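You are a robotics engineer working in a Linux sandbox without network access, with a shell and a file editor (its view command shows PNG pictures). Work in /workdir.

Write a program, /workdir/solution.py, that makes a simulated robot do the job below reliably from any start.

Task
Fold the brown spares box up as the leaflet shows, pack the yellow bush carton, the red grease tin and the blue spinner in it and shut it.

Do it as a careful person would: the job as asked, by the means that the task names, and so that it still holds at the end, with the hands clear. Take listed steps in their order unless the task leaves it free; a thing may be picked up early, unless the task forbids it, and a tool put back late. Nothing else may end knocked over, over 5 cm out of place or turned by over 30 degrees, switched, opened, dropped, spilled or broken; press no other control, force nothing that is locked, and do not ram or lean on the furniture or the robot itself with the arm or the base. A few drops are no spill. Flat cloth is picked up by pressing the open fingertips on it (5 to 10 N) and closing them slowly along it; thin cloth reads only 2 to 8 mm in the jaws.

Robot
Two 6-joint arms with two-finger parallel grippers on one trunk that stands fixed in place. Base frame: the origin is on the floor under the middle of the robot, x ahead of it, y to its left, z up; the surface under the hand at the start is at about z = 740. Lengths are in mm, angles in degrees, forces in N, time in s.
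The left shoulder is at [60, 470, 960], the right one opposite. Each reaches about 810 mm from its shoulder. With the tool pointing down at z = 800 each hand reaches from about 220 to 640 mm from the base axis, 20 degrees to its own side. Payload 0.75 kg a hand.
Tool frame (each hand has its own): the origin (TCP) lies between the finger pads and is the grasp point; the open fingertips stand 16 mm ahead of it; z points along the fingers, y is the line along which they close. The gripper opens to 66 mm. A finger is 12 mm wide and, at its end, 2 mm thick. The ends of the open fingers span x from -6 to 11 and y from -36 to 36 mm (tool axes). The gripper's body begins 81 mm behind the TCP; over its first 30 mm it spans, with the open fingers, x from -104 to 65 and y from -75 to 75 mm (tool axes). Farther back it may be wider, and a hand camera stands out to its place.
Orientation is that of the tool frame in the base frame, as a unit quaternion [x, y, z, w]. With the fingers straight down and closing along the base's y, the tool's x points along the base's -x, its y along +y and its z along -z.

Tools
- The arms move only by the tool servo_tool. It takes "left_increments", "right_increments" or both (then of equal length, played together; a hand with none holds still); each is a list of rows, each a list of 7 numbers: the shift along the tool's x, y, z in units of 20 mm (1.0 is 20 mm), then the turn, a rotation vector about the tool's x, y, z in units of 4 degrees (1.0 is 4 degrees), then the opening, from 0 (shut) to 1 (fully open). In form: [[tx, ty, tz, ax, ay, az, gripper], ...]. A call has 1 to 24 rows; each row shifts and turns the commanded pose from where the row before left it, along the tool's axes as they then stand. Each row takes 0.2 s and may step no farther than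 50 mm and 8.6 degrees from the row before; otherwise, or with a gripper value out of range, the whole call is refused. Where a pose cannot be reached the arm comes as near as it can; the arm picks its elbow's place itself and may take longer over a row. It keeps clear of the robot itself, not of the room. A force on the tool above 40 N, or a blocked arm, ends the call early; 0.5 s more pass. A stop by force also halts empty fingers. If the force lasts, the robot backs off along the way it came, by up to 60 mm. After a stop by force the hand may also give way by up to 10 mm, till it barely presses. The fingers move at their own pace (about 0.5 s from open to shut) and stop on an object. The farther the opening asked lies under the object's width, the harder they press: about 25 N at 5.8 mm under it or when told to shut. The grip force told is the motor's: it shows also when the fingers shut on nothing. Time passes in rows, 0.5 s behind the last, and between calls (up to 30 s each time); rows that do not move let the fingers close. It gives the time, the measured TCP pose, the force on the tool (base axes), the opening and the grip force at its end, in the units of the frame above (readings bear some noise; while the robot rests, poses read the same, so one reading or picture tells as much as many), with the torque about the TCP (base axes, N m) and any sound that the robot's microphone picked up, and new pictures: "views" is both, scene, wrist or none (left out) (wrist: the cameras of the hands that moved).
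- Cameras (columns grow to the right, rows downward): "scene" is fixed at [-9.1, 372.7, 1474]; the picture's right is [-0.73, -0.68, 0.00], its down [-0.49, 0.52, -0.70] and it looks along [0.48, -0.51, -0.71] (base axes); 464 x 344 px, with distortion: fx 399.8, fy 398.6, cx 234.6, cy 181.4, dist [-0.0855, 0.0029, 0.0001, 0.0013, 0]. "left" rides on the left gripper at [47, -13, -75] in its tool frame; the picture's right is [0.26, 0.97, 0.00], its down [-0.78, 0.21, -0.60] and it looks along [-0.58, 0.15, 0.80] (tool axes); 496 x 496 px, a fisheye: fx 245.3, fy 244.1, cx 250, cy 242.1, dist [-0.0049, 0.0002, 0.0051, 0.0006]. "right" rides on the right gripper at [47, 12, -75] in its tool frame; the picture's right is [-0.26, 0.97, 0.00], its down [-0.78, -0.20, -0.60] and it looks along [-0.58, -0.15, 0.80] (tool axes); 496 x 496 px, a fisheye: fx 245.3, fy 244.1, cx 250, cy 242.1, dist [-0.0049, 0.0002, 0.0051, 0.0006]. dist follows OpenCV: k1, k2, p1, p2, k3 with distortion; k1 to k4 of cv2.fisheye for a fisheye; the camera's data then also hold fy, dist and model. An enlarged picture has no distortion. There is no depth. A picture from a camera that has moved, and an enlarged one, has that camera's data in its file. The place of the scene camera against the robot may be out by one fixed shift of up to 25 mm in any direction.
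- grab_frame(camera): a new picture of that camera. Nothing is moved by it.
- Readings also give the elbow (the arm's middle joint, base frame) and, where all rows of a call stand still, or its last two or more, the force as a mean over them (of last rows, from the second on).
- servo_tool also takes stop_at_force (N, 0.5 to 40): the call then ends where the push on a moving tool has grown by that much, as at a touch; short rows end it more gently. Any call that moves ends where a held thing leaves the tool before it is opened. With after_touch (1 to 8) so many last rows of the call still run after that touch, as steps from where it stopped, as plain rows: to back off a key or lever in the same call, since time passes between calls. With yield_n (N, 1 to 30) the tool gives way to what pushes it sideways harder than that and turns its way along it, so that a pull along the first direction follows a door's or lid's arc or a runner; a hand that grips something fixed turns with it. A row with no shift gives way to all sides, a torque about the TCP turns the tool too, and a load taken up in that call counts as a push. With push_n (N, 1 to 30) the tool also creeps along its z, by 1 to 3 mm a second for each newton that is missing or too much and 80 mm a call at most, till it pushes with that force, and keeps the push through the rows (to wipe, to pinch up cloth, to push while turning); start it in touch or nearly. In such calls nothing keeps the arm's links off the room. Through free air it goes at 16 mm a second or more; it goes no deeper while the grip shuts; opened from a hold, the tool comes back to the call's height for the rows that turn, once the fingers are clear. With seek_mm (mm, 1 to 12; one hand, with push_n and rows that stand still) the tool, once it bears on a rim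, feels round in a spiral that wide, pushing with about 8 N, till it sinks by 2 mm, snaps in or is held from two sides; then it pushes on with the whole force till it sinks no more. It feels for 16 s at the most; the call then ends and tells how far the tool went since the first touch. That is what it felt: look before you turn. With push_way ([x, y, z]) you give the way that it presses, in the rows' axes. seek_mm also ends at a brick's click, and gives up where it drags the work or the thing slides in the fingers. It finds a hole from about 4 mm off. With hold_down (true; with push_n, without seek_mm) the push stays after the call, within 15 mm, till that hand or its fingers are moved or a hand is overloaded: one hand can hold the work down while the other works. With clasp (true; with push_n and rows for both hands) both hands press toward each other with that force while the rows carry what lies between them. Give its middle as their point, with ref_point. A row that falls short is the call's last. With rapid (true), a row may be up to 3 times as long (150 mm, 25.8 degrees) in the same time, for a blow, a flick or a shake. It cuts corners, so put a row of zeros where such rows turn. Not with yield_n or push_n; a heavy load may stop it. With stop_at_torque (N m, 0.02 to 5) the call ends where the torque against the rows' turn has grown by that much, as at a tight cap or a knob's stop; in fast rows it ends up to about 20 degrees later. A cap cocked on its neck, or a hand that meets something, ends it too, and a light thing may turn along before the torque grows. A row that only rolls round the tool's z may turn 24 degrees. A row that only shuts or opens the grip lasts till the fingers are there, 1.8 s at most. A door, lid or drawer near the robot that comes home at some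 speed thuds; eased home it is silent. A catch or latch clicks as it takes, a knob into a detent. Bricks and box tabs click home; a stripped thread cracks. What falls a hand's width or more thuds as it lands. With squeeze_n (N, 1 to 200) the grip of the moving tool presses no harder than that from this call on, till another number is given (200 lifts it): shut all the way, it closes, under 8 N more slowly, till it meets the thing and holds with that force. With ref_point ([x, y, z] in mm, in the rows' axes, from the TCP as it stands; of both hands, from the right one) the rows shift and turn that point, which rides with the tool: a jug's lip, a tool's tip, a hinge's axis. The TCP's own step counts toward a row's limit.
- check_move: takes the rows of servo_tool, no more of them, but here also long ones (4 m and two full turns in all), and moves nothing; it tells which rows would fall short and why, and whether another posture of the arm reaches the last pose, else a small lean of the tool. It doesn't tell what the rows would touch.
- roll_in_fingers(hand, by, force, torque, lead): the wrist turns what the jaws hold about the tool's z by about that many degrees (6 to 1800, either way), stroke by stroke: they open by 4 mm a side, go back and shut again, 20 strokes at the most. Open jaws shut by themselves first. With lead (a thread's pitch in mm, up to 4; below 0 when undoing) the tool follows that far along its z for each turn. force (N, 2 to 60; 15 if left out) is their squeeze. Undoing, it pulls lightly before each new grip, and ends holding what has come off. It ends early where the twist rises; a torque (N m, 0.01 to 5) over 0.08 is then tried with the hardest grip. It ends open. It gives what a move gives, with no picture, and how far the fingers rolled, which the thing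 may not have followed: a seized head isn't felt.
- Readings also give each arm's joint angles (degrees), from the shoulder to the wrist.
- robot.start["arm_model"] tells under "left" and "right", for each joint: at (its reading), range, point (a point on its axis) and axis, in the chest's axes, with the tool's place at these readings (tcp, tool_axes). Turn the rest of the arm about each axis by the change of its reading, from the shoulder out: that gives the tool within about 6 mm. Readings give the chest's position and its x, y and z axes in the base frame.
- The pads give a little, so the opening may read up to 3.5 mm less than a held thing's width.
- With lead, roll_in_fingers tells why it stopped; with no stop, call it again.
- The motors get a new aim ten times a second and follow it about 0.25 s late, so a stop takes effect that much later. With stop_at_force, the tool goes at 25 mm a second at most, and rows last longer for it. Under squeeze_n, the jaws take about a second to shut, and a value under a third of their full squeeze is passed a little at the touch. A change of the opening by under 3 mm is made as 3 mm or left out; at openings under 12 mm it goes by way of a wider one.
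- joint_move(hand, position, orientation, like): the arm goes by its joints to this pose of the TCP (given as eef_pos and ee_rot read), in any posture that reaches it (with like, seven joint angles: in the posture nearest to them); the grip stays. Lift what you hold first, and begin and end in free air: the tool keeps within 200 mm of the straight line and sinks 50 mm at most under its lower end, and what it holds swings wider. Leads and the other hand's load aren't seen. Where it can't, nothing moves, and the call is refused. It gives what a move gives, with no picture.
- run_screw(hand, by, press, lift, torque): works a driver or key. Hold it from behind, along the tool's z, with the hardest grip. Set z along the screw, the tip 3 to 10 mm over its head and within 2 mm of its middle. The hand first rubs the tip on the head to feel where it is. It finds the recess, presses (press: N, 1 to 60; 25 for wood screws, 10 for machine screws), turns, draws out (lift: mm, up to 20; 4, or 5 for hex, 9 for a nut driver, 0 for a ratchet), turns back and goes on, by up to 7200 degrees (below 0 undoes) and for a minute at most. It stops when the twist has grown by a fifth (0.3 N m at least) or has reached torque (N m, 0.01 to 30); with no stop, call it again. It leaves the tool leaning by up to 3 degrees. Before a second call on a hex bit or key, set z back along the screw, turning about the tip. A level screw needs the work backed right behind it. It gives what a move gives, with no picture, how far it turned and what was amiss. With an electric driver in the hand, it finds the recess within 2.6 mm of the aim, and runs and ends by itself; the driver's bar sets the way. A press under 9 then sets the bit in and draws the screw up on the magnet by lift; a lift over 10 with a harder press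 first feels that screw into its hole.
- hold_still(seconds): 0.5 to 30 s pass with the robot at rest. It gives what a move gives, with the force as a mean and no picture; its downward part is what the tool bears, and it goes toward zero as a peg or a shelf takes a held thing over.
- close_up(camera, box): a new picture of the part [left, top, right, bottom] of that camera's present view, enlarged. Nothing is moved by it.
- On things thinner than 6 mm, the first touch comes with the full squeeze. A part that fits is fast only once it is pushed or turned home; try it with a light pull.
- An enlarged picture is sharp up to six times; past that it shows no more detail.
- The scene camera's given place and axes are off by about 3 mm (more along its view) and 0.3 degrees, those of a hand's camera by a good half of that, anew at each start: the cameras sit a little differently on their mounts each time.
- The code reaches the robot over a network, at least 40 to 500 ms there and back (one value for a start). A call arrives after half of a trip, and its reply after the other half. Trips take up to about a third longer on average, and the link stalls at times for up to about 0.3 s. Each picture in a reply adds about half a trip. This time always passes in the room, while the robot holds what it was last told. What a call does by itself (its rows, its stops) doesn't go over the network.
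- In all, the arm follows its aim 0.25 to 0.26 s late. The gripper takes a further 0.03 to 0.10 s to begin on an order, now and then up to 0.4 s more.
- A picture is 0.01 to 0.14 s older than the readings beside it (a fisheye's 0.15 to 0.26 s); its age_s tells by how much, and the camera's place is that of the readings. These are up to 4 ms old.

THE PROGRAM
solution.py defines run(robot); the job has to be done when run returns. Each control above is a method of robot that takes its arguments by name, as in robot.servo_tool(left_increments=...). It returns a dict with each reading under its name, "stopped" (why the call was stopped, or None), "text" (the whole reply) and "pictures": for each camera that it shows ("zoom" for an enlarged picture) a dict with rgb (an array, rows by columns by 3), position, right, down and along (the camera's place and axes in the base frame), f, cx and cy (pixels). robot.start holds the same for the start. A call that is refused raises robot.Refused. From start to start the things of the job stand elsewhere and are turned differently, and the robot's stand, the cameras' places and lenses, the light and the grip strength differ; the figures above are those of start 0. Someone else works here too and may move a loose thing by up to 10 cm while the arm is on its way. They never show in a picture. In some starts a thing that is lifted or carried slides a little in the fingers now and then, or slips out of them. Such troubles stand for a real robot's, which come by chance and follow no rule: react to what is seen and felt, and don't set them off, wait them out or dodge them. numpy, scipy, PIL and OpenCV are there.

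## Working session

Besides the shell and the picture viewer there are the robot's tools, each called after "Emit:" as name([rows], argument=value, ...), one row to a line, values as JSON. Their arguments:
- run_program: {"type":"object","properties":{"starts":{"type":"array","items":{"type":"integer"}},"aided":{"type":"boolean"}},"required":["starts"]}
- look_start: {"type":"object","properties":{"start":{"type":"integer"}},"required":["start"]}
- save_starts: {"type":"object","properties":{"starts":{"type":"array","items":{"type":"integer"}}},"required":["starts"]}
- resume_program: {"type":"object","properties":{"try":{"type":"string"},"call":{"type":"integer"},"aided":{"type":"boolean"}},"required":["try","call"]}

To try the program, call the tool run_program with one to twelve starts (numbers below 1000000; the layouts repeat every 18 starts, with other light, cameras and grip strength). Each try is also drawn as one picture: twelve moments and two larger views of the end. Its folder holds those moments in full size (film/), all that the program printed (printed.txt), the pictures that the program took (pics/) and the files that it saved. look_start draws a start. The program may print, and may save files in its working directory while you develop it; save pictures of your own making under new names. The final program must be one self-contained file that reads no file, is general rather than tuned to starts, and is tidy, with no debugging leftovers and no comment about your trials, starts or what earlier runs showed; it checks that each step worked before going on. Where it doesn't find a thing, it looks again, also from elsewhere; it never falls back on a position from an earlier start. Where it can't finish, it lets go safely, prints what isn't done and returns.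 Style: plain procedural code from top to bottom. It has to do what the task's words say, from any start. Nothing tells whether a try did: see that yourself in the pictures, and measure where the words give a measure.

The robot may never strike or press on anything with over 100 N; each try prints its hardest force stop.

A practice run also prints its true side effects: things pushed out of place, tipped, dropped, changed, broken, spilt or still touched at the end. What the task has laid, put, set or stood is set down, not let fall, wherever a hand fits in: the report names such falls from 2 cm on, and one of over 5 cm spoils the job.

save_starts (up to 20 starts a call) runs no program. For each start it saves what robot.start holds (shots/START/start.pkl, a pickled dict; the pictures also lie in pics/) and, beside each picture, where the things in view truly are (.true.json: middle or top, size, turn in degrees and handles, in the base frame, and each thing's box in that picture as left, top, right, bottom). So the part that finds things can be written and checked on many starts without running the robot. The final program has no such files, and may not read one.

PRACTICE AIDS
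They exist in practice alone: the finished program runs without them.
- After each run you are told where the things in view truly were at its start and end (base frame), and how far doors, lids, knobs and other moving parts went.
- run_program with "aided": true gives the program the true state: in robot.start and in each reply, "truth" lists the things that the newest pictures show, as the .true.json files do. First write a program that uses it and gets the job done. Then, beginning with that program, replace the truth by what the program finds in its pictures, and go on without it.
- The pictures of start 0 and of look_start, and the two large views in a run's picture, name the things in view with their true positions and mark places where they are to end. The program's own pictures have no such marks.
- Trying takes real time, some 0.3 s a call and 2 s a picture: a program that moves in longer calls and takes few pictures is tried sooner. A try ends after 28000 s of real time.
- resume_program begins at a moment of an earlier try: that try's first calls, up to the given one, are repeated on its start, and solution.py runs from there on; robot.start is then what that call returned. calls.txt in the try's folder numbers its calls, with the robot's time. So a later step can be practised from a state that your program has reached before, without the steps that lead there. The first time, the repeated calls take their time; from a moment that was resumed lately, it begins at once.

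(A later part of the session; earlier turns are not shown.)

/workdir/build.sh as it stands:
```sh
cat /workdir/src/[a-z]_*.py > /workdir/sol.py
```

```bash
cd /workdir; cat src/d_things.py
```

```text
# ---------------------------------------------------------------- the three things

# hue range, least saturation, length and width, squeeze, place in the box
THINGS = {
    'blue spinner': ((195, 245), 0.28, (42, 42), 16, (28, -5)),
    'red grease tin': ((-20, 16), 0.35, (44, 44), 18, (-25, -40)),
    'yellow bush carton': ((43, 70), 0.42, (56, 36), 8, (-28, 22)),
}
THING_HEIGHT = 20.0
SURVEYS = [(vec(420, 150, 1000), down()), (vec(490, 170, 1000), rot(Y, -20) @ down()), (vec(330, 380, 1000), down()),
           (vec(350, 50, 1000), down(-20)), (vec(470, 380, 1000), rot(Y, -15) @ down())]
PARKING = [(320, 350), (320, 430), (320, 510), (320, 590), (400, 350), (400, 430), (400, 510)]
PACKING_LEAN = -16
SEEN, PARKED, PACKED = {}, {}, set()


def spot_thing(view, name, middle, half_size):
    """The place and the heading of the length of a thing in that part of the room, or None."""
    (low, high), least, size = THINGS[name][:3]
    white = ARM[view['hand']]['white'].astype(np.float32)
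    rgb, corner = from_above(view, view['eye'], cv2.GaussianBlur(view['rgb'] / white / 255, (0, 0), 0.8), middle, half_size, 1)
    clear, _ = from_above(view, view['eye'], view['clear'], middle, half_size, 1)
    hue, saturation, value = cv2.split(cv2.cvtColor(rgb, cv2.COLOR_RGB2HSV))
    mask = np.uint8(((hue - low) % 360 < high - low) & (saturation > least) & (value > 0.12) & (clear > 0.5))
    mask = cv2.morphologyEx(mask, cv2.MORPH_CLOSE, np.ones((5, 5), np.uint8))
    solid = np.zeros_like(mask)
    cv2.drawContours(solid, cv2.findContours(mask, cv2.RETR_EXTERNAL, cv2.CHAIN_APPROX_SIMPLE)[0], -1, 1, -1)
    solid = cv2.morphologyEx(solid, cv2.MORPH_OPEN, cv2.getStructuringElement(cv2.MORPH_ELLIPSE, (11, 11)))
    camera = compose(view['eye'], view['mount'])[0] - corner
    found = []
    for contour in cv2.findContours(solid, cv2.RETR_EXTERNAL, cv2.CHAIN_APPROX_SIMPLE)[0]:
        rays = cv2.convexHull(contour)[:, 0] - camera[:2]
        area, footprint = cv2.intersectConvexConvex(*(np.float32(camera[:2] + rays * (1 + level * THING_HEIGHT / camera[2]))
                                                      for level in (-0.5, 0.5)))
        if area > 400 and cv2.contourArea(contour) > 0.75 * cv2.contourArea(cv2.convexHull(contour)):
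            centre, sides, turn = cv2.minAreaRect(footprint)
            excess = vec(max(sides), min(sides)) - size
            if abs(excess).max() < 14:
                found.append((length(excess), corner + vec(*centre, 0), turn + 90 * (sides[1] > sides[0])))
    return min(found, key=lambda each: each[0])[1:] if found else None


def survey(names):
    """Looks over the table till each of these things has been seen."""
    missing = set(names)
    for position, axes in SURVEYS:
        travel('left', position, axes, OPEN, ROOM)
        view = picture('left')
        for name in THINGS:
            seen = spot_thing(view, name, vec(450, 200, BOARD_TOP + 8), vec(280, 450))
            if seen:
                SEEN[name] = seen
                missing.discard(name)
        if not missing:
            return
    raise Trouble('the ' + ' and the '.join(missing) + ' could not be found')


def hand_axes(turn, lean):
    """Tool axes that close level, across the heading turn, and lean about the line of closing."""
    return rot(Z, turn) @ rot(Y, lean) @ down()


def choose_grasp(name, goal, goal_turns, leans):
    """The easiest tool axes for taking a thing and for setting it down at goal, and the width taken; or None."""
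    place, lengthwise = SEEN[name]
    long, wide = THINGS[name][2]
    ways = [(turn, wide, 0, 10 * abs(cos(turn))) for turn in range(-180, 180, 30)] if long == wide else \
        [(lengthwise + turn, long if turn % 180 else wide, turn % 180, 40 * bool(turn % 180)) for turn in (0, 90, 180, 270)]
    options = []
    for turn, width, extra_turn, cost in ways:
        fingers = [place + side * reach * rot(Z, turn) @ Y for side in (-1, 1) for reach in (OPEN / 2, OPEN / 2 + 9)]
        room = min([length((finger - SEEN[other][0])[:2]) - THINGS[other][2][0] / 2
                    for finger in fingers for other in SEEN if other != name] + [99])
        for lean in leans:
            taking = hand_axes(turn, lean)
            if strain('left', (place, taking)) < 10:
                for goal_turn in goal_turns:
                    setting = hand_axes(goal_turn + extra_turn, lean)
                    if strain('left', (goal, setting)) < 10:
                        total = cost + abs(lean) + 5 * max(16 - room, 0) + 3 * strain('left', (place, taking)) + \
                            3 * strain('left', (goal, setting)) + abs(posture('left', (place, taking))[3]) / 20 + \
                            abs(posture('left', (goal, setting))[3]) / 20
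                        options.append((total, taking, setting, width))
    return min(options, key=lambda option: option[0])[1:] if options else None


def grasp_point(place, axes, ground):
    """Where the tip goes to hold a thing that stands at place on ground of that height."""
    height = ground + 5 + 5 * abs(axes[2, 0])
    return vec(*place[:2], height) - axes[:, 2] * [1, 1, 0] * (height - ground - THING_HEIGHT / 2) / -axes[2, 2]


def hover(name, axes):
    """Looks at a thing from just above. Tells whether it is where it was thought to be."""
    place, lengthwise = SEEN[name]
    travel('left', place - 65 * axes[:, 2], axes, OPEN, ROOM)
    seen = spot_thing(picture('left'), name, place, vec(90, 90))
    if seen is None:
        survey([name])
        return False
    SEEN[name] = seen
    long, wide = THINGS[name][2]
    return length(seen[0] - place) < 10 and (long == wide or abs(sin(seen[1] - lengthwise)) < 0.12)


def take(name, goal, goal_turns, leans):
    """Grips a thing and lifts it a little. Gives the tool axes for setting it down at goal, or None if there are none."""
    for _ in range(5):
        grasp = choose_grasp(name, goal, goal_turns, leans)
        if grasp is None:
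            return None
        if hover(name, grasp[0]):
            break
    else:
        raise Trouble('the ' + name + ' was not seen steadily')
    axes, setting, width = choose_grasp(name, goal, goal_turns, leans) or grasp
    high, low = (grasp_point(SEEN[name][0], axes, ground) for ground in (BOARD_TOP, TABLE_TOP))
    settle('left', high + 28 * Z, axes, 1.5, frame=ROOM)
    for position in (high + 7 * Z, high):
        settle('left', position, axes, 2, 1, ROOM, 7)
        need(tip('left', ROOM)[0][2] < position[2] + 4.5, 'the fingers came down on top of the ' + name)
    to('left', low - Z, axes, frame=ROOM, step=4)
    if tip('left', ROOM)[0][2] > low[2] + 1.5:
        to('left', high, axes, frame=ROOM)
    grip('left', 0, THINGS[name][3], 7)
    need(abs(gap('left') - width) < 7, 'the ' + name + ' is not in the fingers')
    ARM['left']['carries'] = name
    to('left', vec(*high[:2], high[2] + 30), axes, frame=ROOM, step=12)
    return setting


def carry(position, axes):
    width = gap('left')
    travel('left', position, axes, frame=ROOM)
    need(gap('left') > width - 8, 'a thing slipped out of the fingers')


def set_down(position, axes):
    settle('left', position + 7 * Z, axes, 1.2, 2, ROOM, 12)
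    need(gap('left') > 25, 'a thing slipped out of the fingers')
    to('left', position - Z, axes, frame=ROOM, step=3)
    ARM['left']['carries'] = None
    grip('left', gap('left') + 9)
    to('left', position + 25 * Z, axes, frame=ROOM, step=12)
    to('left', position + 25 * Z - 45 * axes[:, 2], axes, frame=ROOM)


def free_place():
    """A bare spot of the table beside the work."""
    travel('left', *SURVEYS[2], OPEN, ROOM)
    view = picture('left')
    colour = cardness(view)
    places = [vec(*spot, TABLE_TOP) for spot in PARKING]
    places = [place for place in places if all(length((place - seen[0])[:2]) > 65 for seen in SEEN.values())]
    return max(places, key=lambda place: min((from_above(view, view['eye'], colour, place, vec(40, 35), 2)[0] > -0.3).mean(), 0.97))


def park(name):
    """Sets a thing aside, clear of the folding."""
    place = free_place()
    axes = take(name, place, (-90, 90), range(-46, 27, 4))
    need(axes is not None, 'the ' + name + ' is out of reach')
    position = grasp_point(place, axes, TABLE_TOP)
    carry(position + 38 * Z, axes)
    set_down(position, axes)
    SEEN[name] = place + THING_HEIGHT / 2 * Z, 90
    hover(name, axes)
    need(length((SEEN[name][0] - place)[:2]) < 25, 'the ' + name + ' is not where it was set down')
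    PARKED[name] = place


def clear_the_board():
    survey(THINGS)
    for name in sorted(THINGS, key=lambda name: -SEEN[name][0][1]):
        if name not in PARKED or length((SEEN[name][0] - PARKED[name])[:2]) > 25:
            park(name)
    rest('left')


def is_inside(name):
    place, _ = within(BOX['frame'], (SEEN[name][0], np.eye(3)))
    long, wide = THINGS[name][2]
    turn = SEEN[name][1] - heading(BOX['frame'][1])
    extent = vec(long, long) if long == wide else abs(vec(cos(turn), sin(turn))) * long + abs(vec(sin(turn), cos(turn))) * wide
    return (abs(place[:2] - [0, -2]) + extent / 2).max() < 70


def pack(name):
    place = compose(BOX['frame'], (vec(*THINGS[name][4], HALF), np.eye(3)))[0]
    turns = [heading(BOX['frame'][1]) - 90]
    axes = take(name, place, turns, [PACKING_LEAN])
    if axes is None:
        park(name)
        axes = take(name, place, turns, [PACKING_LEAN])
    need(axes is not None, 'the ' + name + ' is out of reach')
    position = grasp_point(place, axes, place[2])
    before = compose(BOX['frame'], (vec(THINGS[name][4][0], 150, 0), np.eye(3)))[0]
    carry(vec(*before[:2], position[2] + 27), axes)
    carry(vec(*before[:2], position[2] + 62), axes)
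    carry(position + 62 * Z, axes)
    set_down(position, axes)
    SEEN[name] = place + THING_HEIGHT / 2 * Z, heading(BOX['frame'][1]) + 90


def check_contents():
    """Looks into the box. Gives the things that do not lie well inside it."""
    look('left')
    view = picture('left')
    outside = []
    for name in THINGS:
        seen = spot_thing(view, name, BOX['frame'][0] + (HALF + THING_HEIGHT / 2) * Z, vec(100, 100))
        if seen:
            SEEN[name] = seen
        if not (seen and is_inside(name)):
            outside.append(name)
    return outside


def pack_things():
    lift_off('left')
    rest('right')
    for _ in range(5):
        outside = check_contents()
        if not outside:
            return
        travel('left', vec(-30, 200, 120), down(-16, -60))
        pack(outside[0])
    raise Trouble('not all things lie in the box')


# ---------------------------------------------------------------- bringing the blank within reach of both hands

# points of the blank's edge that can be pushed, with their inward directions, as complex numbers
PUSH_POINTS = [(-343j, 1j)] + [(complex(side * u, v), -side) for side in (-1, 1)
                               for u, v in ((120, -235), (130.8, -120), (132.3, -70), (132.3, -20), (132.3, 40))]


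def slid(place, turn, point, push):
    """The place and the turn (complex numbers) of the blank after a point of its edge has been pushed along."""
    for _ in range(8):
        lever = turn * (point + 75j)
        contact = place + turn * point + push / 8
        turn = turn * np.exp(1j * (np.conj(lever) * push / 8).imag / (155 ** 2 + abs(lever) ** 2))
        place = contact - turn * point
    return place, turn


def push_blank(point, inward, push):
    """Pushes a point of the edge with one open finger, while the other stays above the blank."""
    point, inward, push = (vec(each.real, each.imag, 0) for each in (point, inward, push))
    options = []
    for turn in (-90, 90):
        for lean in range(-36, 25, 4):
            axes = rot(np.cross(inward, Z), 5) @ hand_axes(angle_about(Z, X, inward) + turn, lean)
            start = point + OPEN / 2 * axes[:, 1] * np.sign(axes[:, 1] @ inward) + (6 * sin(abs(lean)) - 0.4) * Z
            poses = [compose(BOX['frame'], (position, axes)) for position in (start, start + push)]
            options.append((abs(lean) + sum(3 * strain('right', pose) + abs(posture('right', pose)[3]) / 20 for pose in poses), start, axes))
    _, start, axes = min(options, key=lambda option: option[0])
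    travel('right', start - 14 * inward + 50 * Z, axes, OPEN)
    settle('right', start - 14 * inward + 4 * Z, axes, 1.2)
    along('right', [(start - 12 * inward, axes), (start - 3 * inward, axes)], step=3)
    for share in np.linspace(0, 1, int(length(push) / 25) + 2)[1:]:
        to('right', start + push * share, axes, step=4)
    along('right', [(start + push - 6 * inward + 4 * Z, axes), (start + push - 8 * inward + 60 * Z, axes)])


def square_blank():
    def distance(place, turn):
        off = place - BOX['goal']
        return off.real ** 2 + (off.imag * (0.4 if off.imag < 0 else 1)) ** 2 + (300 * np.angle(turn)) ** 2

    for _ in range(10):
        look('right')
        place, turn = complex(*BOX['frame'][0][:2]), np.exp(1j * np.radians(heading(BOX['frame'][1])))
        off = place - BOX['goal']
        if abs(off.real) < 9 and -12 < off.imag < 40 and abs(heading(BOX['frame'][1])) < 2.5:
            return
        pushes = [(point, inward, inward * way * np.exp(1j * np.radians(slant)))
                  for point, inward in PUSH_POINTS for slant in range(-24, 25, 4) for way in range(8, 141, 6)]
        push_blank(*min(pushes, key=lambda push: distance(*slid(place, turn, push[0], turn * push[2]))))
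    raise Trouble('the blank did not come to its place')


def place_blank():
    square_blank()
    calibrate(SECOND_SIGHTS)
    feel_height('right', [(0, -30)])
    feel_height('left', [(0, 70)])
```

```bash
cd /workdir; cat src/e_fold.py src/f_run.py
```

```text
# ---------------------------------------------------------------- folding

SIDE_HEIGHT = 50.8
# A crease that was held for some seconds springs back to this share of its angle.
SET = 0.596


def on_panel(name, point, fingers, closing, changes):
    """A pose of the tip, given on the flat blank, as that panel carries it."""
    axes = np.column_stack([np.cross(closing, fingers), closing, fingers])
    return compose(panel_frames(angles_with(changes))[name], (vec(*point, 0), axes))


def crack_side(root, outward, axes):
    """Starts a side's crease: one fingertip bears on the floor while the other pinches the side's edge and lifts it."""
    hinge, inset = np.cross(outward, Z), 11

    def pose(lean, opening):
        return pivot + rot(hinge, lean) @ outward * opening / 2, rot(hinge, lean) @ axes

    def closing_line():
        closing = tip('right')[1][:, 1]
        return closing * np.sign(closing @ outward)

    pivot = root - inset * outward + (HALF + 5 * abs(axes[2, 0])) * Z
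    bearing = force_at(-outward * OPEN / 2, -26 * Z)
    position, tilted = pose(-1.7, OPEN)
    travel('right', position + 70 * Z, tilted, OPEN)
    settle('right', position + 4 * Z, tilted, repeats=4)
    along('right', [(position, tilted), (position, tilted, None, 0.3 * bearing), (position, tilted, None, bearing)], step=2)
    for _ in range(4):
        excess = -closing_line()[2] * OPEN - 1.9
        if abs(excess) < 0.45:
            break
        tilted = rot(hinge, 0.8 * np.degrees(excess / OPEN)) @ tilted
        to('right', position, tilted)
    pinch = SIDE_HEIGHT + inset - 0.5
    pivot = tip('right')[0] - closing_line() * OPEN / 2
    position = pose(-1.7, pinch)[0]
    to('right', position, tilted, 0, bearing + force_at(0 * Z, -3.2 * outward), squeeze_n=10, rest=4)
    if abs(gap('right') - pinch) < 6:
        pinch = gap('right')
        pivot, inset = tip('right')[0] - closing_line() * pinch / 2, pinch - SIDE_HEIGHT + 0.5
        for lean in range(2, 35, 4):
            ease, turn = np.interp(lean, [14, 24], [1, 0.8]), rot(hinge, lean)
            position, tilted = pose(lean, inset * cos(lean) + np.sqrt(SIDE_HEIGHT ** 2 - (inset * sin(lean + 2)) ** 2) - 0.5)
            lifting = force_at(turn @ outward * OPEN / 2, turn @ (np.interp(lean, [-2, 12, 25], [0, 6, 3]) * Z - 4 * ease * outward))
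            to('right', position, tilted, 0, bearing * ease + lifting, rest=0)
            if gap('right') < SIDE_HEIGHT - 1:
                break
    position = position + closing_line() * ((OPEN - pinch) / 2 + 1)
    ARM['right']['opening'] = OPEN
    along('right', [(position, tilted, OPEN, 0.3 * bearing), (position + 3 * Z, tilted, OPEN, 0 * Z),
                    (position - 20 * tilted[:, 2] + 10 * Z, tilted), (position + 60 * Z, axes)], squeeze_n=200)


def sweep_side(root, outward, axes, start, end, lean, dwell):
    """Gets one open finger under a raised side's edge and sweeps the side over."""
    hinge, opening = np.cross(outward, Z), 60
    depth = min(11, SIDE_HEIGHT * sin(start) - 3)

    def pose(fold):
        turn = rot(hinge, fold)
        pad = turn @ outward * SIDE_HEIGHT - depth * (rot(hinge, -lean - 5) @ Z if fold < 85 - lean else turn @ outward)
        return (root + pad - HALF * turn @ Z - rot(hinge, -lean) @ outward * opening / 2 + 6 * abs(axes[2, 0]) * Z,
                rot(hinge, -lean) @ axes, opening)

    position, tilted, _ = pose(start)
    travel('right', position + 14 * outward + 60 * Z, tilted, opening)
    to('right', position + 14 * outward + 25 * Z, tilted)
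    settle('right', position + 7 * outward, tilted, 1.2)
    to('right', position, tilted, step=3)
    folds = np.r_[np.arange(start, 45, 3), np.linspace(max(start, 45), end, int((end - max(start, 45)) / 6) + 2)]
    along('right', [(*pose(fold), rot(hinge, fold) @ (3 * Z - np.interp(fold, [30, 60], [5, 0]) * outward)) for fold in folds])
    if dwell:
        to('right', *pose(end))
        wait(dwell)
    along('right', [(*pose(fold), 0 * Z) for fold in np.linspace(end, 70, 8)] + [(pose(70)[0] + 45 * Z,)])


def fold_side(side):
    name = SIDE[side] + ' side'
    root, lean, spot, holder = (vec(81.5, -55, 0), 22, (-35, 50), -30) if side > 0 else (vec(-81.5, -45, 0), 8, (45, 50), -35)
    look('right')
    press('left', vec(*spot, HALF), down(holder))
    look('right')
    end = 147
    for _ in range(9):
        start = angle(name)
        if start > 84:
            lift_off('left')
            return
        if start < 7:
            crack_side(root, side * X, down(lean, 90 * side))
            look('right', {name: 11})
        elif start < 45:
            sweep_side(root, side * X, down(lean + 4 * (side > 0), 90 * side), start, 120, 8, 0)
            look('right', {name: 58})
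        else:
            sweep_side(root, side * X, down(lean + 4 * (side > 0), 90 * side), start, end, 1, 12)
            look('right', {name: 87})
            end = min(end + 5, 157)
    raise Trouble('the ' + name + ' does not stand')


def fold_sides():
    fold_side(-1)
    fold_side(1)


def fold_ear(hand, side, end):
    """Takes an ear from above, turns it well past its place, and lets it come back."""
    name = SIDE[side] + (' front ear' if end > 0 else ' back ear')

    def pose(fold):
        position, axes = on_panel(name, (side * 112.5, end * 119.5), -side * X, -end * Z, {name: fold})
        toward = within(BOX['frame'], (SHOULDER[hand], np.eye(3)))[0] - position
        return position, rot(np.cross(Z, toward), 3 * (side > 0)) @ axes

    for _ in range(3):
        if angle(name) > 80:
            return
        position, axes = pose(angle(name))
        travel(hand, position + 70 * Z, axes, 30)
        settle(hand, position + 31 * Z, axes, 2)
        settle(hand, position, axes, repeats=1, step=10)
        grip(hand, 0, 16, 5)
        along(hand, [pose(fold) for fold in np.linspace(angle(name), 70, 10)])
        along(hand, [pose(fold) for fold in np.linspace(76, 149, 12)])
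        wait(12)
        along(hand, [pose(fold) for fold in np.linspace(149, 88, 8)])
        grip(hand, 20, rows=2)
        to(hand, pose(88)[0] + 60 * Z)
        look(hand, {name: 88})
    need(angle(name) > 80, 'the ' + name + ' does not stay folded')


def fold_front_ears():
    look('left')
    press('right', vec(0, -62, HALF), down(38))
    look('left')
    fold_ear('left', -1, 1)
    fold_ear('left', 1, 1)
    lift_off('right')


def fold_back_ears():
    look('right')
    press('left', vec(0, 83, 50), down(-45, -90), 24)
    look('right')
    fold_ear('right', -1, -1)
    fold_ear('right', 1, -1)
    lift_off('left')


def slip_finger_under(hand, edge, end):
    """One hand tips the box up by its near side, so that the other gets a finger under the flat front or back."""
    lifter, spot, lean, rise, tipping = ('right', -20, 22, 20, rot(Y, -2) @ rot(X, 3.5)) if end > 0 else ('left', -40, -15, 12, rot(X, -4))
    axes = down(-45 * end)
    lower = 30 * end * rot(X, -45 * end) @ Y
    travel(hand, vec(0, edge + 20 * end, 70) - lower, axes, 60)
    settle(hand, vec(0, edge + 15 * end, 4) - lower, axes, 1.5)
    fold = angle('near side')
    position, holding = vec(-81.5 - 28 * cos(fold), spot, 28 * sin(fold)), rot(Y, fold - 90) @ down(lean, 90 * end)
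    travel(lifter, position + 70 * Z, holding, 30)
    settle(lifter, position + 35 * Z, holding, 2)
    settle(lifter, position, holding, repeats=1, step=10)
    grip(lifter, 0, 22, 5)
    need(1.5 < gap(lifter) < 8, 'the near side is not in the fingers')
    to(lifter, position + rise * Z, tipping @ holding, step=5, turn=1)
    to(hand, vec(0, edge - 19 * end, 4) - lower, axes, step=8)
    to(lifter, position, holding, step=5, turn=1)
    grip(lifter, 24, rows=2)
    to(lifter, position + 60 * Z)


def front_pad(folds, distance, clearance):
    """A point outside the inner wall, that far from its crease, and the wall's direction, for the front's three angles."""
    total = np.cumsum(folds)
    steps = zip((*total, total[2] - 90), (51.3, 6.8, distance, clearance))
    return 86.5 * Y + sum(size * vec(0, cos(way), sin(way)) for way, size in steps), total[2]


def raise_front():
    def pose(folds, push):
        pad, way = front_pad(folds, 34, 2)
        lean = np.interp(folds[0], [30, 86], [-45, -5])
        return pad - 30 * rot(X, lean) @ Y, down(lean), 60, push * rot(X, way) @ Z

    slip_finger_under('left', 195, 1)
    look('right', {'front wall': 4})
    press('right', vec(0, -30, HALF), down(38))
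    for folds in ((8, 14, 22, 32), (42, 54, 66), (76, 86)):
        along('left', [pose((fold, 6, 5), 2) for fold in folds])
    wait(5)
    along('left', [pose((fold, 0, 0), 0) for fold in (75, 60, 45, 38)])
    position, axes = tip('left')
    along('left', [(position - 40 * axes[:, 2],), (vec(0, 200, 150),)])


def roll_front():
    """Stands the front wall up against the ears and rolls its top and the inner wall over them."""
    def pose(folds, distance, lean, push, clearance=2.5, behind=np.inf):
        pad, way = front_pad(folds, distance, clearance)
        opening = min(60, behind - pad[1])
        return pad + opening / 2 * rot(X, -lean) @ Y, down(-lean), opening, push * rot(X, way) @ Z * [0, way < 200, 1]

    folds = [angle(name) for name in ('front wall', 'wall top', 'inner wall')]
    position, axes = pose(folds, 38, 30, 0, 12)[:2]
    travel('left', vec(0, position[1] + 40, 150), axes, 60)
    to('left', position + 40 * Y + 20 * Z, axes)
    settle('left', position, axes, 1.5)
    along('left', [pose((folds[0] + (88 - folds[0]) * share, 5, 5), 38, 30 - 10 * share, 2.5) for share in np.linspace(0, 1, 5)])
    for top in (14, 24, 36, 50, 65, 80, 92):
        to('left', *pose((90, top, 12), np.interp(top, [30, 90], [38, 30]), np.interp(top, [14, 80], [20, 0]), 3.5))
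    for stage in (((22, 28), (34, 28)), ((44, 30), (54, 32)), ((62, 34),)):
        along('left', [pose((90, 92, inner), distance, 0, 4, behind=89) for inner, distance in stage], squeeze_n=25)


def seat_front():
    """Pinches the double wall shut and slides the inner wall down till its tabs are in their slots."""
    def lean_by(lean):
        to('left', vec(0, 88, height) - gap('left') / 2 * rot(X, -lean) @ Y, down(-lean), 0, -5 * Z, rest=3)

    to('left', vec(0, 76, 14), down(), 0, -5 * Z, rest=4, squeeze_n=200)
    height = tip('left')[0][2]
    for lean in (3, 6, 9, 12, 15):
        lean_by(lean)
        if gap('left') < 12:
            break
    lean_by(6)
    lean_by(0)
    to('left', vec(0, 83.1, height), down(), 0, -5 * Z, squeeze_n=9, rest=3)
    for force in (12, 20, 28):
        to('left', vec(0, 83.1, tip('left')[0][2] - 2), down(), 0, -force * Z, rest=2)
    to('left', load=0 * Z)
    grip('left', 16, 9, 3)
    grip('left', 30, rows=3)
    to('left', vec(0, 83, 110))


def fold_front():
    look('left')
    raise_front()
    look('left', {'front wall': 45, 'wall top': 3, 'inner wall': 3})
    need(angle('front wall') > 25, 'the front wall did not rise')
    roll_front()
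    seat_front()
    look('left', {'front wall': 90, 'wall top': 83, 'inner wall': 96})
    need(angle('front wall') + angle('wall top') + angle('inner wall') > 258, 'the inner wall did not stay down')
    lift_off('right')


def fold_back():
    def pose(fold, push):
        lean = np.interp(fold, [30, 90], [45, 35])
        normal = vec(0, sin(fold), cos(fold))
        pad = -86.5 * Y + 238 * vec(0, -cos(fold), sin(fold)) + normal * (push * np.interp(fold, [0, 17, 90], [0, -40, -25]) - 2)
        return pad + 30 * rot(X, lean) @ Y, down(lean), 60, push * normal

    look('right')
    slip_finger_under('right', -344, -1)
    look('left', {'back wall': 2})
    press('left', vec(0, 20, HALF), down(-22))
    for folds in ((20, 26, 34, 44), (54, 66, 78), (88, 97, 102)):
        along('right', [pose(fold, 1) for fold in folds])
    wait(12)
    along('right', [pose(fold, 0) for fold in (80, 70, 60, 50, 44)])
    position, axes = tip('right')
    along('right', [(position - 50 * axes[:, 2],), (vec(0, -340, 280),)])
    BOX['lid is up'] = True
    look('right', {'back wall': 38})
    need(angle('back wall') > 25, 'the back wall did not rise')


def fold_wing(side):
    """Takes a wing from the lid's end and turns it well past square, with a fresh grip half way."""
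    name = SIDE[side] + ' wing'
    backs, first_slant, slant, end = ((45, 58), 12, 33, 159) if side > 0 else ((60, 55), 22, 33, 159)

    def pose(fold, back, slant):
        return on_panel(name, (side * 113, -271), vec(sin(-side * slant), cos(slant), 0), Z, {name: fold, 'back wall': back, 'lid': 0})

    start, back = angle(name), angle('back wall')
    position, axes = pose(start, back, 0 if start < 50 else slant)
    travel('right', position - 120 * axes[:, 2], axes, 44)
    settle('right', position - 70 * axes[:, 2], axes, 2)
    to('right', position, axes, step=15)
    if start < 50:
        along('right', [(*pose(start, back + (backs[0] - back) * share, first_slant * share), 44 - 34 * share) for share in np.linspace(0, 1, 5)])
        settle('right', *pose(start, backs[0], first_slant), repeats=1)
        grip('right', 0, 20)
        along('right', [pose(fold, backs[0], first_slant) for fold in np.linspace(start, 76, 11)])
        along('right', [(*pose(70, backs[0], first_slant), 8), pose(70, backs[0], slant)])
        settle('right', *pose(70, backs[0], slant), repeats=1)
    grip('right', 0)
    for folds in (np.linspace(76, 130, 9), (136, 142, 148), (152, end)):
        along('right', [pose(fold, np.interp(fold, [76, 150], backs), slant) for fold in folds])
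    wait(9)
    along('right', [pose(end * (1 - 0.4 * share), backs[1] + (back + 6 - backs[1]) * share, slant) for share in np.linspace(0, 1, 9)])
    grip('right', 30, rows=2)
    position, axes = tip('right')
    to('right', position - 100 * axes[:, 2])
    look('right', {name: 92, 'back wall': back})


def fold_tuck():
    def pose(fold, back):
        return on_panel('tuck flap', (0, -328), vec(sin(15), cos(15), 0), Z, {'tuck flap': fold, 'back wall': back, 'lid': 0})

    start, back, end, low = angle('tuck flap'), angle('back wall'), 132, 26
    position, axes = pose(start, back)
    travel('right', position - 90 * axes[:, 2], axes, 44)
    settle('right', position - 30 * axes[:, 2], axes, 2)
    to('right', position, axes, step=15)
    grip('right', 0, 20)
    along('right', [pose(fold, back) for fold in np.linspace(start, 80, 12)])
    along('right', [pose(80 + (end - 80) * share, back + (low - back) * share) for share in np.linspace(0, 1, 9)])
    wait(8)
    along('right', [pose(end * (1 - 0.4 * share), low + (back + 4 - low) * share) for share in np.linspace(0, 1, 8)])
    grip('right', 30, rows=2)
    position, axes = tip('right')
    to('right', position - 50 * axes[:, 2])
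    look('right', {'tuck flap': 78, 'back wall': back})


def hold_by_front():
    press('left', vec(0, 85, 53), down(-35), 24)


def fold_lid_flaps():
    for side in (1, -1):
        for _ in range(3):
            if angle(SIDE[side] + ' wing') < 88:
                fold_wing(side)
        need(angle(SIDE[side] + ' wing') >= 88, 'the ' + SIDE[side] + ' wing does not stay folded')
    lift_off('left')
    hold_by_front()
    for _ in range(3):
        if angle('tuck flap') < 68:
            fold_tuck()
    need(angle('tuck flap') >= 68, 'the tuck flap does not stay folded')


def shut_lid():
    """The right hand pushes the lid over; the left guides the tuck flap in behind the front wall."""
    def pose(back, lid, push=1.0, clearance=2):
        origin, axes = panel_frames(angles_with({'back wall': back, 'lid': lid}))['lid']
        return (origin + axes @ vec(0, -273, -clearance), down(np.interp(back + lid, [40, 90, 130, 180], [84, 62, 48, 35])),
                0, push * axes @ Z)

    look('left')
    hold_by_front()
    look('right')
    back = angle('back wall')
    position, axes = pose(back, 0, 0, 14)[:2]
    travel('right', vec(0, -350, 260), down(55), 0)
    travel('right', position - 80 * Y + 20 * Z, axes)
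    along('right', [(position - 60 * Y, axes), (position, axes)])
    along('right', [pose(fold, 0) for fold in np.linspace(back, 88, 9)])
    for folds in ((8, 16, 26), (32, 36), (40, 44), (48, 52)):
        along('right', [pose(90, fold, 1.5) for fold in folds])
    to('left', load=0 * Z)
    along('left', [(vec(0, 100, 65),), (vec(0, 108, 82), down(-60))])
    along('right', [pose(90, fold, 1.5) for fold in (60, 70)])
    to('left', vec(0, 70, 80), down(-60), step=8)
    move({'left': [(vec(0, 74, 62), down(-60))], 'right': [pose(90, 78, 2)]}, step=5)
    to('left', vec(0, 130, 90), down(-60))
    for fold in (83, 87):
        to('right', *pose(90, fold, 2))
    to('right', tip('right')[0] + 30 * Z, load=0 * Z, step=5)
    BOX['lid is up'] = False
    rest('left')
    look('right', {'back wall': 89, 'lid': 91, 'tuck flap': 88})
    need(angle('back wall') + angle('lid') > 174, 'the lid did not stay down')


# ---------------------------------------------------------------- the job

def let_go():
    """Frees both hands from whatever they hold or press on, and takes them to their resting places."""
    for hand in HANDS:
        ARM[hand]['carries'] = None
        to(hand, load=0 * Z)
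        grip(hand, min(gap(hand) + 14, OPEN))
        position, axes = tip(hand, ROOM)
        position = position - 45 * axes[:, 2]
        along(hand, [(position,), (vec(*position[:2], max(position[2], REST_POSE[hand][0][2] - 60)),)], frame=ROOM)
        rest(hand)


STEPS = [('finding the blank', get_bearings),
         ('clearing the board', clear_the_board),
         ('bringing the blank within reach', place_blank),
         ('folding the sides', fold_sides),
         ('folding the front ears', fold_front_ears),
         ('folding the front wall', fold_front),
         ('folding the back ears', fold_back_ears),
         ('folding the back wall', fold_back),
         ('folding the wings and the tuck flap', fold_lid_flaps),
         ('packing the three things', pack_things),
         ('shutting the lid', shut_lid)]


def begin(robot):
    LINK.update(robot=robot, reply=robot.start, clicks=0)
    BOX.update({'frame': flat_pose(420, -150, 0, FLOOR), 'angles': dict.fromkeys(PANELS, 0.0), 'lid is up': False})
    for store in (SIGHTS, TOUCHES, PLACES, SEEN, PARKED):
        store.clear()
    for hand in HANDS:
        ARM[hand] = {'command': reading(hand), 'opening': OPEN, 'load': np.zeros(6), 'carries': None,
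                     'errors': np.zeros(len(ERROR_SPREAD))}


def attempt(words, step):
    """Does a step, up to three times. Tells whether it worked."""
    for _ in range(3):
        try:
            step()
            return True
        except (Trouble, LINK['robot'].Refused) as trouble:
            print(f'While {words}: {trouble}.')
        for _ in range(3):
            try:
                let_go()
                break
            except (Trouble, LINK['robot'].Refused) as trouble:
                print(f'While letting go: {trouble}.')
    return False


def run(robot):
    begin(robot)
    for index, (words, step) in enumerate(STEPS):
        if not attempt(words, step):
            print('Not done: ' + ', '.join(words for words, _ in STEPS[index:]) + '.')
            return
    for hand in HANDS:
        rest(hand)
    print('The box is folded, packed and shut.')
```

```bash
cd /workdir; cat harness.py; cat tv2.py; ls runs | tail -12
```

```text
"""development wrapper: logging, truth, saved views, resume"""
import sys, os, pickle, traceback, time, types, json
import numpy as np
np.set_printoptions(precision=1, suppress=True, linewidth=220)
if not os.path.exists('sol_used.py'): open('sol_used.py','w').write(open('/workdir/sol.py').read())
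P=types.ModuleType('sol'); exec(compile(open('sol_used.py').read(),'sol_used.py','exec'),P.__dict__)
D=dict(told={},n=0,seen={},truth={},offset=None,views=0)
SHORT={'right side':'sN','left side':'sF','right front ear':'eNF','left front ear':'eFF','right back ear':'eNB','left back ear':'eFB','front wall':'fw','wall top':'top','inner wall':'in','back wall':'bk','lid':'lid','right lid wing':'wN','left lid wing':'wF','lid flap':'tk'}
LONG={k:k.replace('right','near').replace('left','far').replace('lid wing','wing').replace('lid flap','tuck flap') for k in SHORT}
BRIEF={LONG[k]:v for k,v in SHORT.items()}
STORES=('ARM','BOX','SIGHTS','TOUCHES','PLACES','SEEN','PARKED')
def log(*a):
    with open('log.txt','a') as f: print(*a,file=f)
def note(r):
    if r.get('truth'):
        D['truth']={t['name'].replace('brown spares box ','').replace('brown spares ',''):t for t in r['truth']}; D['seen'].update(D['truth'])
def true_frame():
    T=D['truth']
    if 'box' not in T: return None
    b=T['box']; A=[0]; B=[complex(*b['centre'][:2])]; ys=[np.radians(b['yaw']%360-180)]
    for k,uv,z in(('right side',-81.5,1j),('left side',81.5,-1j),('front wall',86.5j,1),('back wall',-86.5j,-1)):
        if k in T: A.append(uv); B.append(complex(*T[k]['pivot'][:2])); ys.append(np.angle(complex(*T[k]['axis'][:2])/z))
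    A=np.array(A); B=np.array(B); y=np.mean(ys)
    if len(A)>3: y=(y+np.angle(((B-B.mean())*np.conj(A-A.mean())).sum()))/2
    t=(B-np.exp(1j*y)*A).mean(); return P.flat_pose(t.real,t.imag,np.degrees(y),P.FLOOR)
def own_frame():
    F=true_frame()
    return F if F is None or D['offset'] is None else P.compose(D['offset'],F)
def true_angles(): return {LONG[k]:t['now'] for k,t in D['seen'].items() if k in LONG}
def brief():
    T=D['truth']; F=own_frame(); s=''
    if F is not None:
        w=P.within(P.BOX['frame'],F); s=f"box{w[0][0]:.0f},{w[0][1]:.0f},{P.heading(w[1]):.0f}"+(f" t{T['box']['tilt']}" if T.get('box',{}).get('tilt') else '')
    ch={k:t['now'] for k,t in T.items() if k in SHORT and abs(t['now']-D.setdefault('told',{}).get(k,0))>=1.5}; D['told'].update(ch)
    return s+' '+' '.join(f"{SHORT[k]}={v:.0f}" for k,v in sorted(ch.items()))
def where(): return '>'.join(f.name for f in traceback.extract_stack() if f.filename=='sol_used.py' and f.name not in('run','attempt','move','to','along','play','call','wait')).split('>',1)[-1]
def _grid(x,y,z,s=14): return np.array(np.meshgrid(*[np.linspace(a,b,int((b-a)/s)+2) for a,b in(x,y,z)])).reshape(3,-1).T
BODY=np.vstack([_grid((-30,30),(-75,75),(-125,-81)),_grid((-112,0),(-25,25),(-150,-84)),_grid((30,65),(-35,35),(-130,-70)),_grid((-35,35),(-35,35),(-230,-125))])
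def cloud(t,R,g):
    f=[[x*np.interp(b,[0,62,97],[5,31,31])+3.5*(b<10),s*(g/2+y),16-b] for b in range(0,97,8) for x in(-1,0,1) for s in(-1,1) for y in(b*.087,min(2+b*.45,26))]
    return t-R@P.TIP+np.vstack([f,BODY])@R.T
def patch(name):
    def deco(f):
        old=getattr(P,name); setattr(P,name,lambda *a,**k:f(old,*a,**k))
    return deco
@patch('call')
def _(old,control,**k):
    r=old(control,**k); D['n']+=1; note(r)
    ex=[l for l in r['text'].split('\n') if control=='servo_tool' and l and not l.startswith(('left_','right_','time','chest','left joints','right joints','stops so far'))]
    if ex: log('   >>',D['n'],' | '.join(ex)[:160])
    return r
@patch('commands_for')
def _(old,h,path):
    from scipy.spatial import cKDTree
    o='left' if h=='right' else 'right'; t=cKDTree(cloud(*P.tip(o,P.ROOM),P.gap(o))); cl=[cloud(*w[:3]) for w in path[::3]+path[-1:]]
    m=min(t.query(c[::3])[0].min() for c in cl); b=np.vstack([c[-len(BODY):] for c in cl]); J=np.array([P.posture(h,w[:2]) for w in path[::2]+path[-1:]])
    w=[f'{n}={v:.0f}' for n,v,bad in(('hands',m,m<15),('low',b[:,2].min()-748,b[:,2].min()<758),('plat',np.r_[999,b[b[:,2]<838,0]].min(),np.r_[999,b[b[:,2]<838,0]].min()<195),
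       ('Lmax',J[:,0].max(),J[:,0].max()>580),('Lmin',J[:,0].min(),J[:,0].min()<235),('fr',abs(J[:,1]).max(),abs(J[:,1]).max()>170),('pitch',J[:,2].max(),J[:,2].max()>122),('pitch',J[:,2].min(),J[:,2].min()<10),('roll',abs(J[:,3]).max(),abs(J[:,3]).max()>173)) if bad]
    if w: log('   !!',h,where(),*w)
    D.setdefault('goal',{})[h]=path[-1]
    return old(h,path)
def status(h):
    p,R=P.tip(h); e=P.BOX['frame'][1].T@(P.tip(h,P.ROOM)[0]-D['goal'][h][0]); r=P.LINK['reply']
    log(D['n'],where(),h[0],p.round(),'e',e,'Fz',round(r[h+'_ft_force'][2]),'g',P.gap(h),'|',brief())
@patch('move')
def _(old,w,*a,**k):
    try: old(w,*a,**k)
    finally:
        for h in w: status(h)
@patch('grip')
def _(old,h,*a,**k): old(h,*a,**k); status(h)
@patch('picture')
def _(old,h):
    v=old(h); D['views']+=1; v['id']=D['n']
    pickle.dump(dict(view={k:(x.astype(np.uint8) if k=='clear' else x) for k,x in v.items()},where=where(),frame=P.BOX['frame'],angles=dict(P.BOX['angles']),own=own_frame(),true=true_angles(),now=D['truth'],offset=D['offset'],arm=P.ARM[h]),open(f'view_{D["n"]:04d}.pkl','wb'))
    return v
@patch('solve_errors')
def _(old):
    m=old(); F=true_frame()
    if F is not None: G=P.BOX['frame']; R=G[1]@F[1].T; D['offset']=(G[0]-R@F[0],R)
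    log('## cal',m,*[P.ARM[h]['errors'] for h in P.HANDS],'off',None if F is None else P.difference(P.BOX['frame'],F)[[0,1,5]])
    pickle.dump((P.SIGHTS,P.TOUCHES,P.PLACES,F),open('sights.pkl','wb')); return m
@patch('measure')
def _(old,view,expected):
    pickle.dump(expected,open(f'expect_{view["id"]:04d}.pkl','wb')); F=own_frame(); A=true_angles(); ok=True
    if D['use']!='truth': ok=old(view,expected)
    elif F is not None: P.BOX['frame']=F; P.BOX['angles'].update({**expected,**{k:A[k] for k in A if k not in expected or any(LONG[t]==k for t in D['truth'] if t in LONG)}})
    B=P.BOX['angles']; G=P.BOX['frame']
    log('## look',view['id'],view['hand'][0],ok,G[0][:2],round(P.heading(G[1]),1),'err',None if F is None else P.difference(G,F)[[0,1,5]],' '.join(f"{BRIEF[k]}={B[k]:.0f}"+(f"({A[k]:.0f})" if k in A and abs(A[k]-B[k])>1.5 else '') for k in BRIEF if k in expected or k in A and abs(A[k]-B[k])>2.5))
    return ok
@patch('spot_thing')
def _(old,view,name,mid,half):
    r=old(view,name,mid,half); t=D['truth'].get(name)
    if r is not None or half[0]<200: log('## spot',view['id'],name,None if r is None else (r[0].round(),round(r[1])),*(['err',r[0]-t['centre'],round((r[1]-t['yaw']+90)%180-90) if 'carton' in name else '','tilt',t['tilt']] if t and r is not None else []))
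    return r
@patch('let_go')
def _(old):
    e=sys.exc_info(); log('## LET GO')
    if D['strict']: raise SystemError('strict')
    old()
@patch('need')
def _(old,ok,why):
    if not ok: log('## TROUBLE',D['n'],where(),why)
    old(ok,why)
@patch('attempt')
def _(old,words,step):
    k=[s[0] for s in P.STEPS].index(words)
    if k<D['first']: return True
    pickle.dump(({s:getattr(P,s) for s in STORES},D),open(f'state_{k}.pkl','wb')); log('== step',k,words,'call',D['n'],'t',P.LINK['reply']['time'],'cpu',round(time.process_time()))
    if k>D['last']: raise SystemError('last')
    return old(words,step)
@patch('begin')
def _(old,robot):
    old(robot); note(robot.start)
    if D['resume']:
        opts={k:D[k] for k in('use','strict','first','last','resume')}; st,d=pickle.load(open(f'/workdir/runs/{D["resume"]}/state_{D["first"]}.pkl','rb')); D.update(d); D.update(opts)
        for s,v in st.items():
            x=getattr(P,s); x.clear(); x.update(v) if isinstance(x,dict) else x.extend(v)
P.print=lambda *a:(print(*a),log('## PRINT',*a))
def main(robot,use='vision',strict=False,first=0,last=99,resume=None):
    """resume: run number; the start is taken from this folder's name"""
    if resume: resume=f'{resume:03d}_'+os.path.basename(os.getcwd()).split('_')[1]
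    D.update(use=use,strict=strict,first=first,last=last,resume=resume)
    try: P.run(robot)
    except Exception as e: log('## EXC',repr(e),[f'{x.name}:{x.lineno}' for x in traceback.extract_tb(e.__traceback__) if x.filename=='sol_used.py' or not isinstance(e,SystemError)][-6:])
    log('== end',D['n'],P.LINK['reply']['time'],'cpu',round(time.process_time()),' '.join(f'{BRIEF[k]}={v:.0f}' for k,v in true_angles().items()))
import sys,glob,pickle,time; from sol import *; import sol
from PIL import Image
np.set_printoptions(precision=1,suppress=True,linewidth=220)
ims=[]
for f in sorted(glob.glob(f'runs/{sys.argv[1]}/view_*.pkl')):
    d=pickle.load(open(f,'rb')); v=d['view']; v['clear']=v['clear'].astype(np.float32); ARM[v['hand']]=d['arm']; A=d['angles']
    F=search_box(v,d['frame'],A,70,15); _,eye,_,n,m=fit_box(v,within(F,v['eye']),A,(.01,.01),(30,6),{},(24,18,12,8,6,4,3,2,2)); print(f[-8:-4],n,m,d['arm'].get('warmth'),end=';')
    im=v['rgb'].copy(); im[v['clear']==0]//=2
    for p in outline(v,eye,A)[2]: cv2.circle(im,(int(p[0]+.5),int(p[1]+.5)),1,(0,255,0),-1)
    ims.append(cv2.resize(im,None,fx=.7,fy=.7,interpolation=cv2.INTER_AREA))
ims+=[ims[0]*0]*(-len(ims)%4)
Image.fromarray(np.vstack([np.hstack(ims[i:i+4]) for i in range(0,len(ims),4)])).save('v.png')
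081_start11
082_start11
083_start11
084_start11
085_start1
085_start2
086_start0
086_start1
086_start2
086_start3
086_start6
086_start7
```

```bash
cd /workdir; sh build.sh; python3 tv2.py 086_start2; cat tv1.py; cat fake.py | head -80; ls shots | head -30
```

```text
0004 259 80 None;0007 284 247 (np.float64(0.06896354047236872), np.float64(0.06638385691355193));0010 148 106 (np.float64(0.06958522272606028), np.float64(0.0681292789188228));0013 227 35 (np.float64(0.06729797979797979), np.float64(0.0718013468013468));0016 245 27 (np.float64(0.06729797979797979), np.float64(0.0718013468013468));0019 187 187 (np.float64(0.06729797979797979), np.float64(0.0718013468013468));0023 237 220 None;0026 176 153 (np.float64(0.010724925521350542), np.float64(0.07004303210857332));0029 275 72 (np.float64(0.009804212840547846), np.float64(0.06839181199679135));0032 198 146 (np.float64(0.009804212840547846), np.float64(0.06839181199679135));0035 148 21 (np.float64(0.007241428368188932), np.float64(0.07216768625219329));import sys,pickle,json,time; from sol import *; import sol
from PIL import Image
np.set_printoptions(precision=1,suppress=True,linewidth=200)
class Fake:
    def __init__(s,st): s.start=st
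    def hold_still(s,**k): return s.start
    def grab_frame(s,camera): return s.start
ims=[]
for k in range(18):
    st=pickle.load(open(f'shots/{k}/start.pkl','rb')); st['text']=''; LINK.update(robot=Fake(st),reply=st,clicks=0)
    for h in HANDS: ARM[h]=dict(errors=np.zeros(15))
    T={t['name']:t for t in json.load(open(f'shots/{k}/pics/000_right.true.json'))['things']}; b=T['brown spares box']
    t0=time.time(); v=picture('right'); A=dict.fromkeys(PANELS,0.)
    F=search_box(v,flat_pose(420,-150,0,FLOOR),A,250,30); t1=time.time()
    _,eye,_,n,m=fit_box(v,within(F,v['eye']),A,(.01,.01),(30,6),{},(24,18,12,8,6,4,3,2,2))
    print(k,reading('right')[0],F[0][:2]-b['centre'][:2],round(heading(F[1])-b['yaw']%360+180),n,m,difference(compose(flat_pose(*b['centre'][:2],b['yaw']-180,FLOOR),eye),v['eye']),round(t1-t0,1),round(time.time()-t1,1))
    im=v['rgb'].copy(); im[v['clear']==0,2]+=70
    for p in outline(v,eye,A)[2]: im[int(p[1]+.5),int(p[0]+.5)]=(0,255,0)
    ims.append(im)
Image.fromarray(np.vstack([np.hstack(ims[i*3:i*3+3]) for i in range(2)])).save('v.png')
"""offline smoke test: ideal arms, drawn pictures, no physics"""
import os,sys,shutil,pickle,json; shutil.rmtree('/tmp/f/000_start0',ignore_errors=True); os.makedirs('/tmp/f/000_start0'); os.chdir('/tmp/f/000_start0'); sys.path.insert(0,'/workdir')
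import numpy as np, cv2, harness; from harness import P,D,patch,log
from scipy.spatial.transform import Rotation as Rot
k=int(sys.argv[1]); st=pickle.load(open(f'/workdir/shots/{k}/start.pkl','rb')); T={}
for c in('scene','left','right'): T.update({t['name']:t for t in json.load(open(f'/workdir/shots/{k}/pics/000_{c}.true.json'))['things']})
b=T['brown spares box']; W=dict(F=P.flat_pose(*b['centre'][:2],b['yaw']%360-180,P.FLOOR),it={n:P.flat_pose(*T[n]['centre'][:2],T[n]['yaw'],758) for n in P.THINGS},held=None)
COL=dict(zip(P.THINGS,((50,90,200),(200,40,30),(230,200,40))))
class R:
    class Refused(Exception): pass
    def __init__(s):
        s.start=dict(st,text=''); s.cmd={h:(np.array(st[h+'_eef_pos']),Rot.from_quat(st[h+'_ee_rot']).as_matrix()) for h in P.HANDS}; s.pose=dict(s.cmd); s.g=dict(left=66.,right=66.); s.t=0
        s.mount={h:P.within(s.cmd[h],(np.array(q['position']),np.column_stack([q[a] for a in('right','down','along')]))) for h in P.HANDS for q in[st['pictures'][h]]}
    def reply(s):
        r=dict(text='',stopped=None,time=round(s.t))
        for h in P.HANDS: r.update({h+'_eef_pos':s.pose[h][0],h+'_ee_rot':Rot.from_matrix(s.pose[h][1]).as_quat(),h+'_finger_gap':round(s.g[h],1),h+'_ft_force':[0,0,0]})
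        return r
    def hold_still(s,seconds): s.t+=seconds; return s.reply()
    def servo_tool(s,squeeze_n=None,**k):
        for a,rows in k.items():
            h=a.split('_')[0]; json.dumps(rows); assert 1<=len(rows)<=24
            for r in np.array(rows):
                assert np.linalg.norm(r[:3])*20<=50 and np.linalg.norm(r[3:6])*4<=8.6 and 0<=r[6]<=1
                s.cmd[h]=P.compose(s.cmd[h],(r[:3]*20,P.rotation(r[3:6]*4)))
            s.pose[h]=P.as_read(h,P.tcp_of(D['goal'][h][:2])); s.g[h]=max(r[6]*66,3)
            if h=='left':
                n=[n for n in P.THINGS if np.linalg.norm(W['it'][n][0]-s.pose[h][0])<25] if not W['held'] else None
                if n and r[6]==0: W['held']=n[0],P.within(s.pose[h],W['it'][n[0]])
                if W['held']:
                    n,o=W['held']; W['it'][n]=P.compose(s.pose[h],o)
                    if r[6]>0: W['held']=None
                    else: s.g[h]=np.abs(o[1][1,:2])@P.THINGS[n][2] if 'carton' in n else 43
        s.t+=.2*len(rows)+.8; return s.reply()
    def grab_frame(s,camera):
        q=dict(st['pictures'][camera]); v=dict(q,mount=s.mount[camera]); e=s.pose[camera]; c=P.compose(e,v['mount']); q.update(position=c[0],right=c[1][:,0],down=c[1][:,1],along=c[1][:,2])
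        m=P.silhouette(lambda p:P.project(v,P.within(W['F'],e),p),P.BOX['angles'],(496,496)); m=cv2.GaussianBlur(m,(0,0),.8)[...,None]**1.6; im=np.uint8(m*[200,160,110]+(1-m)*[80,80,84]).copy()
        for n,(p,A) in W['it'].items():
            l,w=P.THINGS[n][2]; pts=P.block((-l/2,l/2),(-w/2,w/2),(-10,10)) if l!=w else np.array([(l/2*P.cos(a),l/2*P.sin(a),z) for a in range(0,360,15) for z in(-10,10)])
            cv2.fillConvexPoly(im,cv2.convexHull(np.int32(P.project(v,e,p+pts@A.T).round())),COL[n])
        q['rgb']=im; return dict(text='',pictures={camera:q})
@patch('push_blank')
def _(old,pt,inw,push):
    old(pt,inw,push); F=W['F']; t=np.exp(1j*np.radians(P.heading(F[1]))); p,t=P.slid(complex(*F[0][:2]),t,pt,t*push); W['F']=P.flat_pose(p.real,p.imag,np.degrees(np.angle(t)),P.FLOOR)
harness.true_frame=lambda:W['F']
@patch('need')
def _(old,ok,why):
    if not ok: log('## need',harness.where(),why)
harness.main(R(),use='truth',strict=True,last=int(sys.argv[2]) if len(sys.argv)>2 else 99)
0
1
10
11
12
13
14
15
16
17
2
3
4
5
6
7
8
9
```

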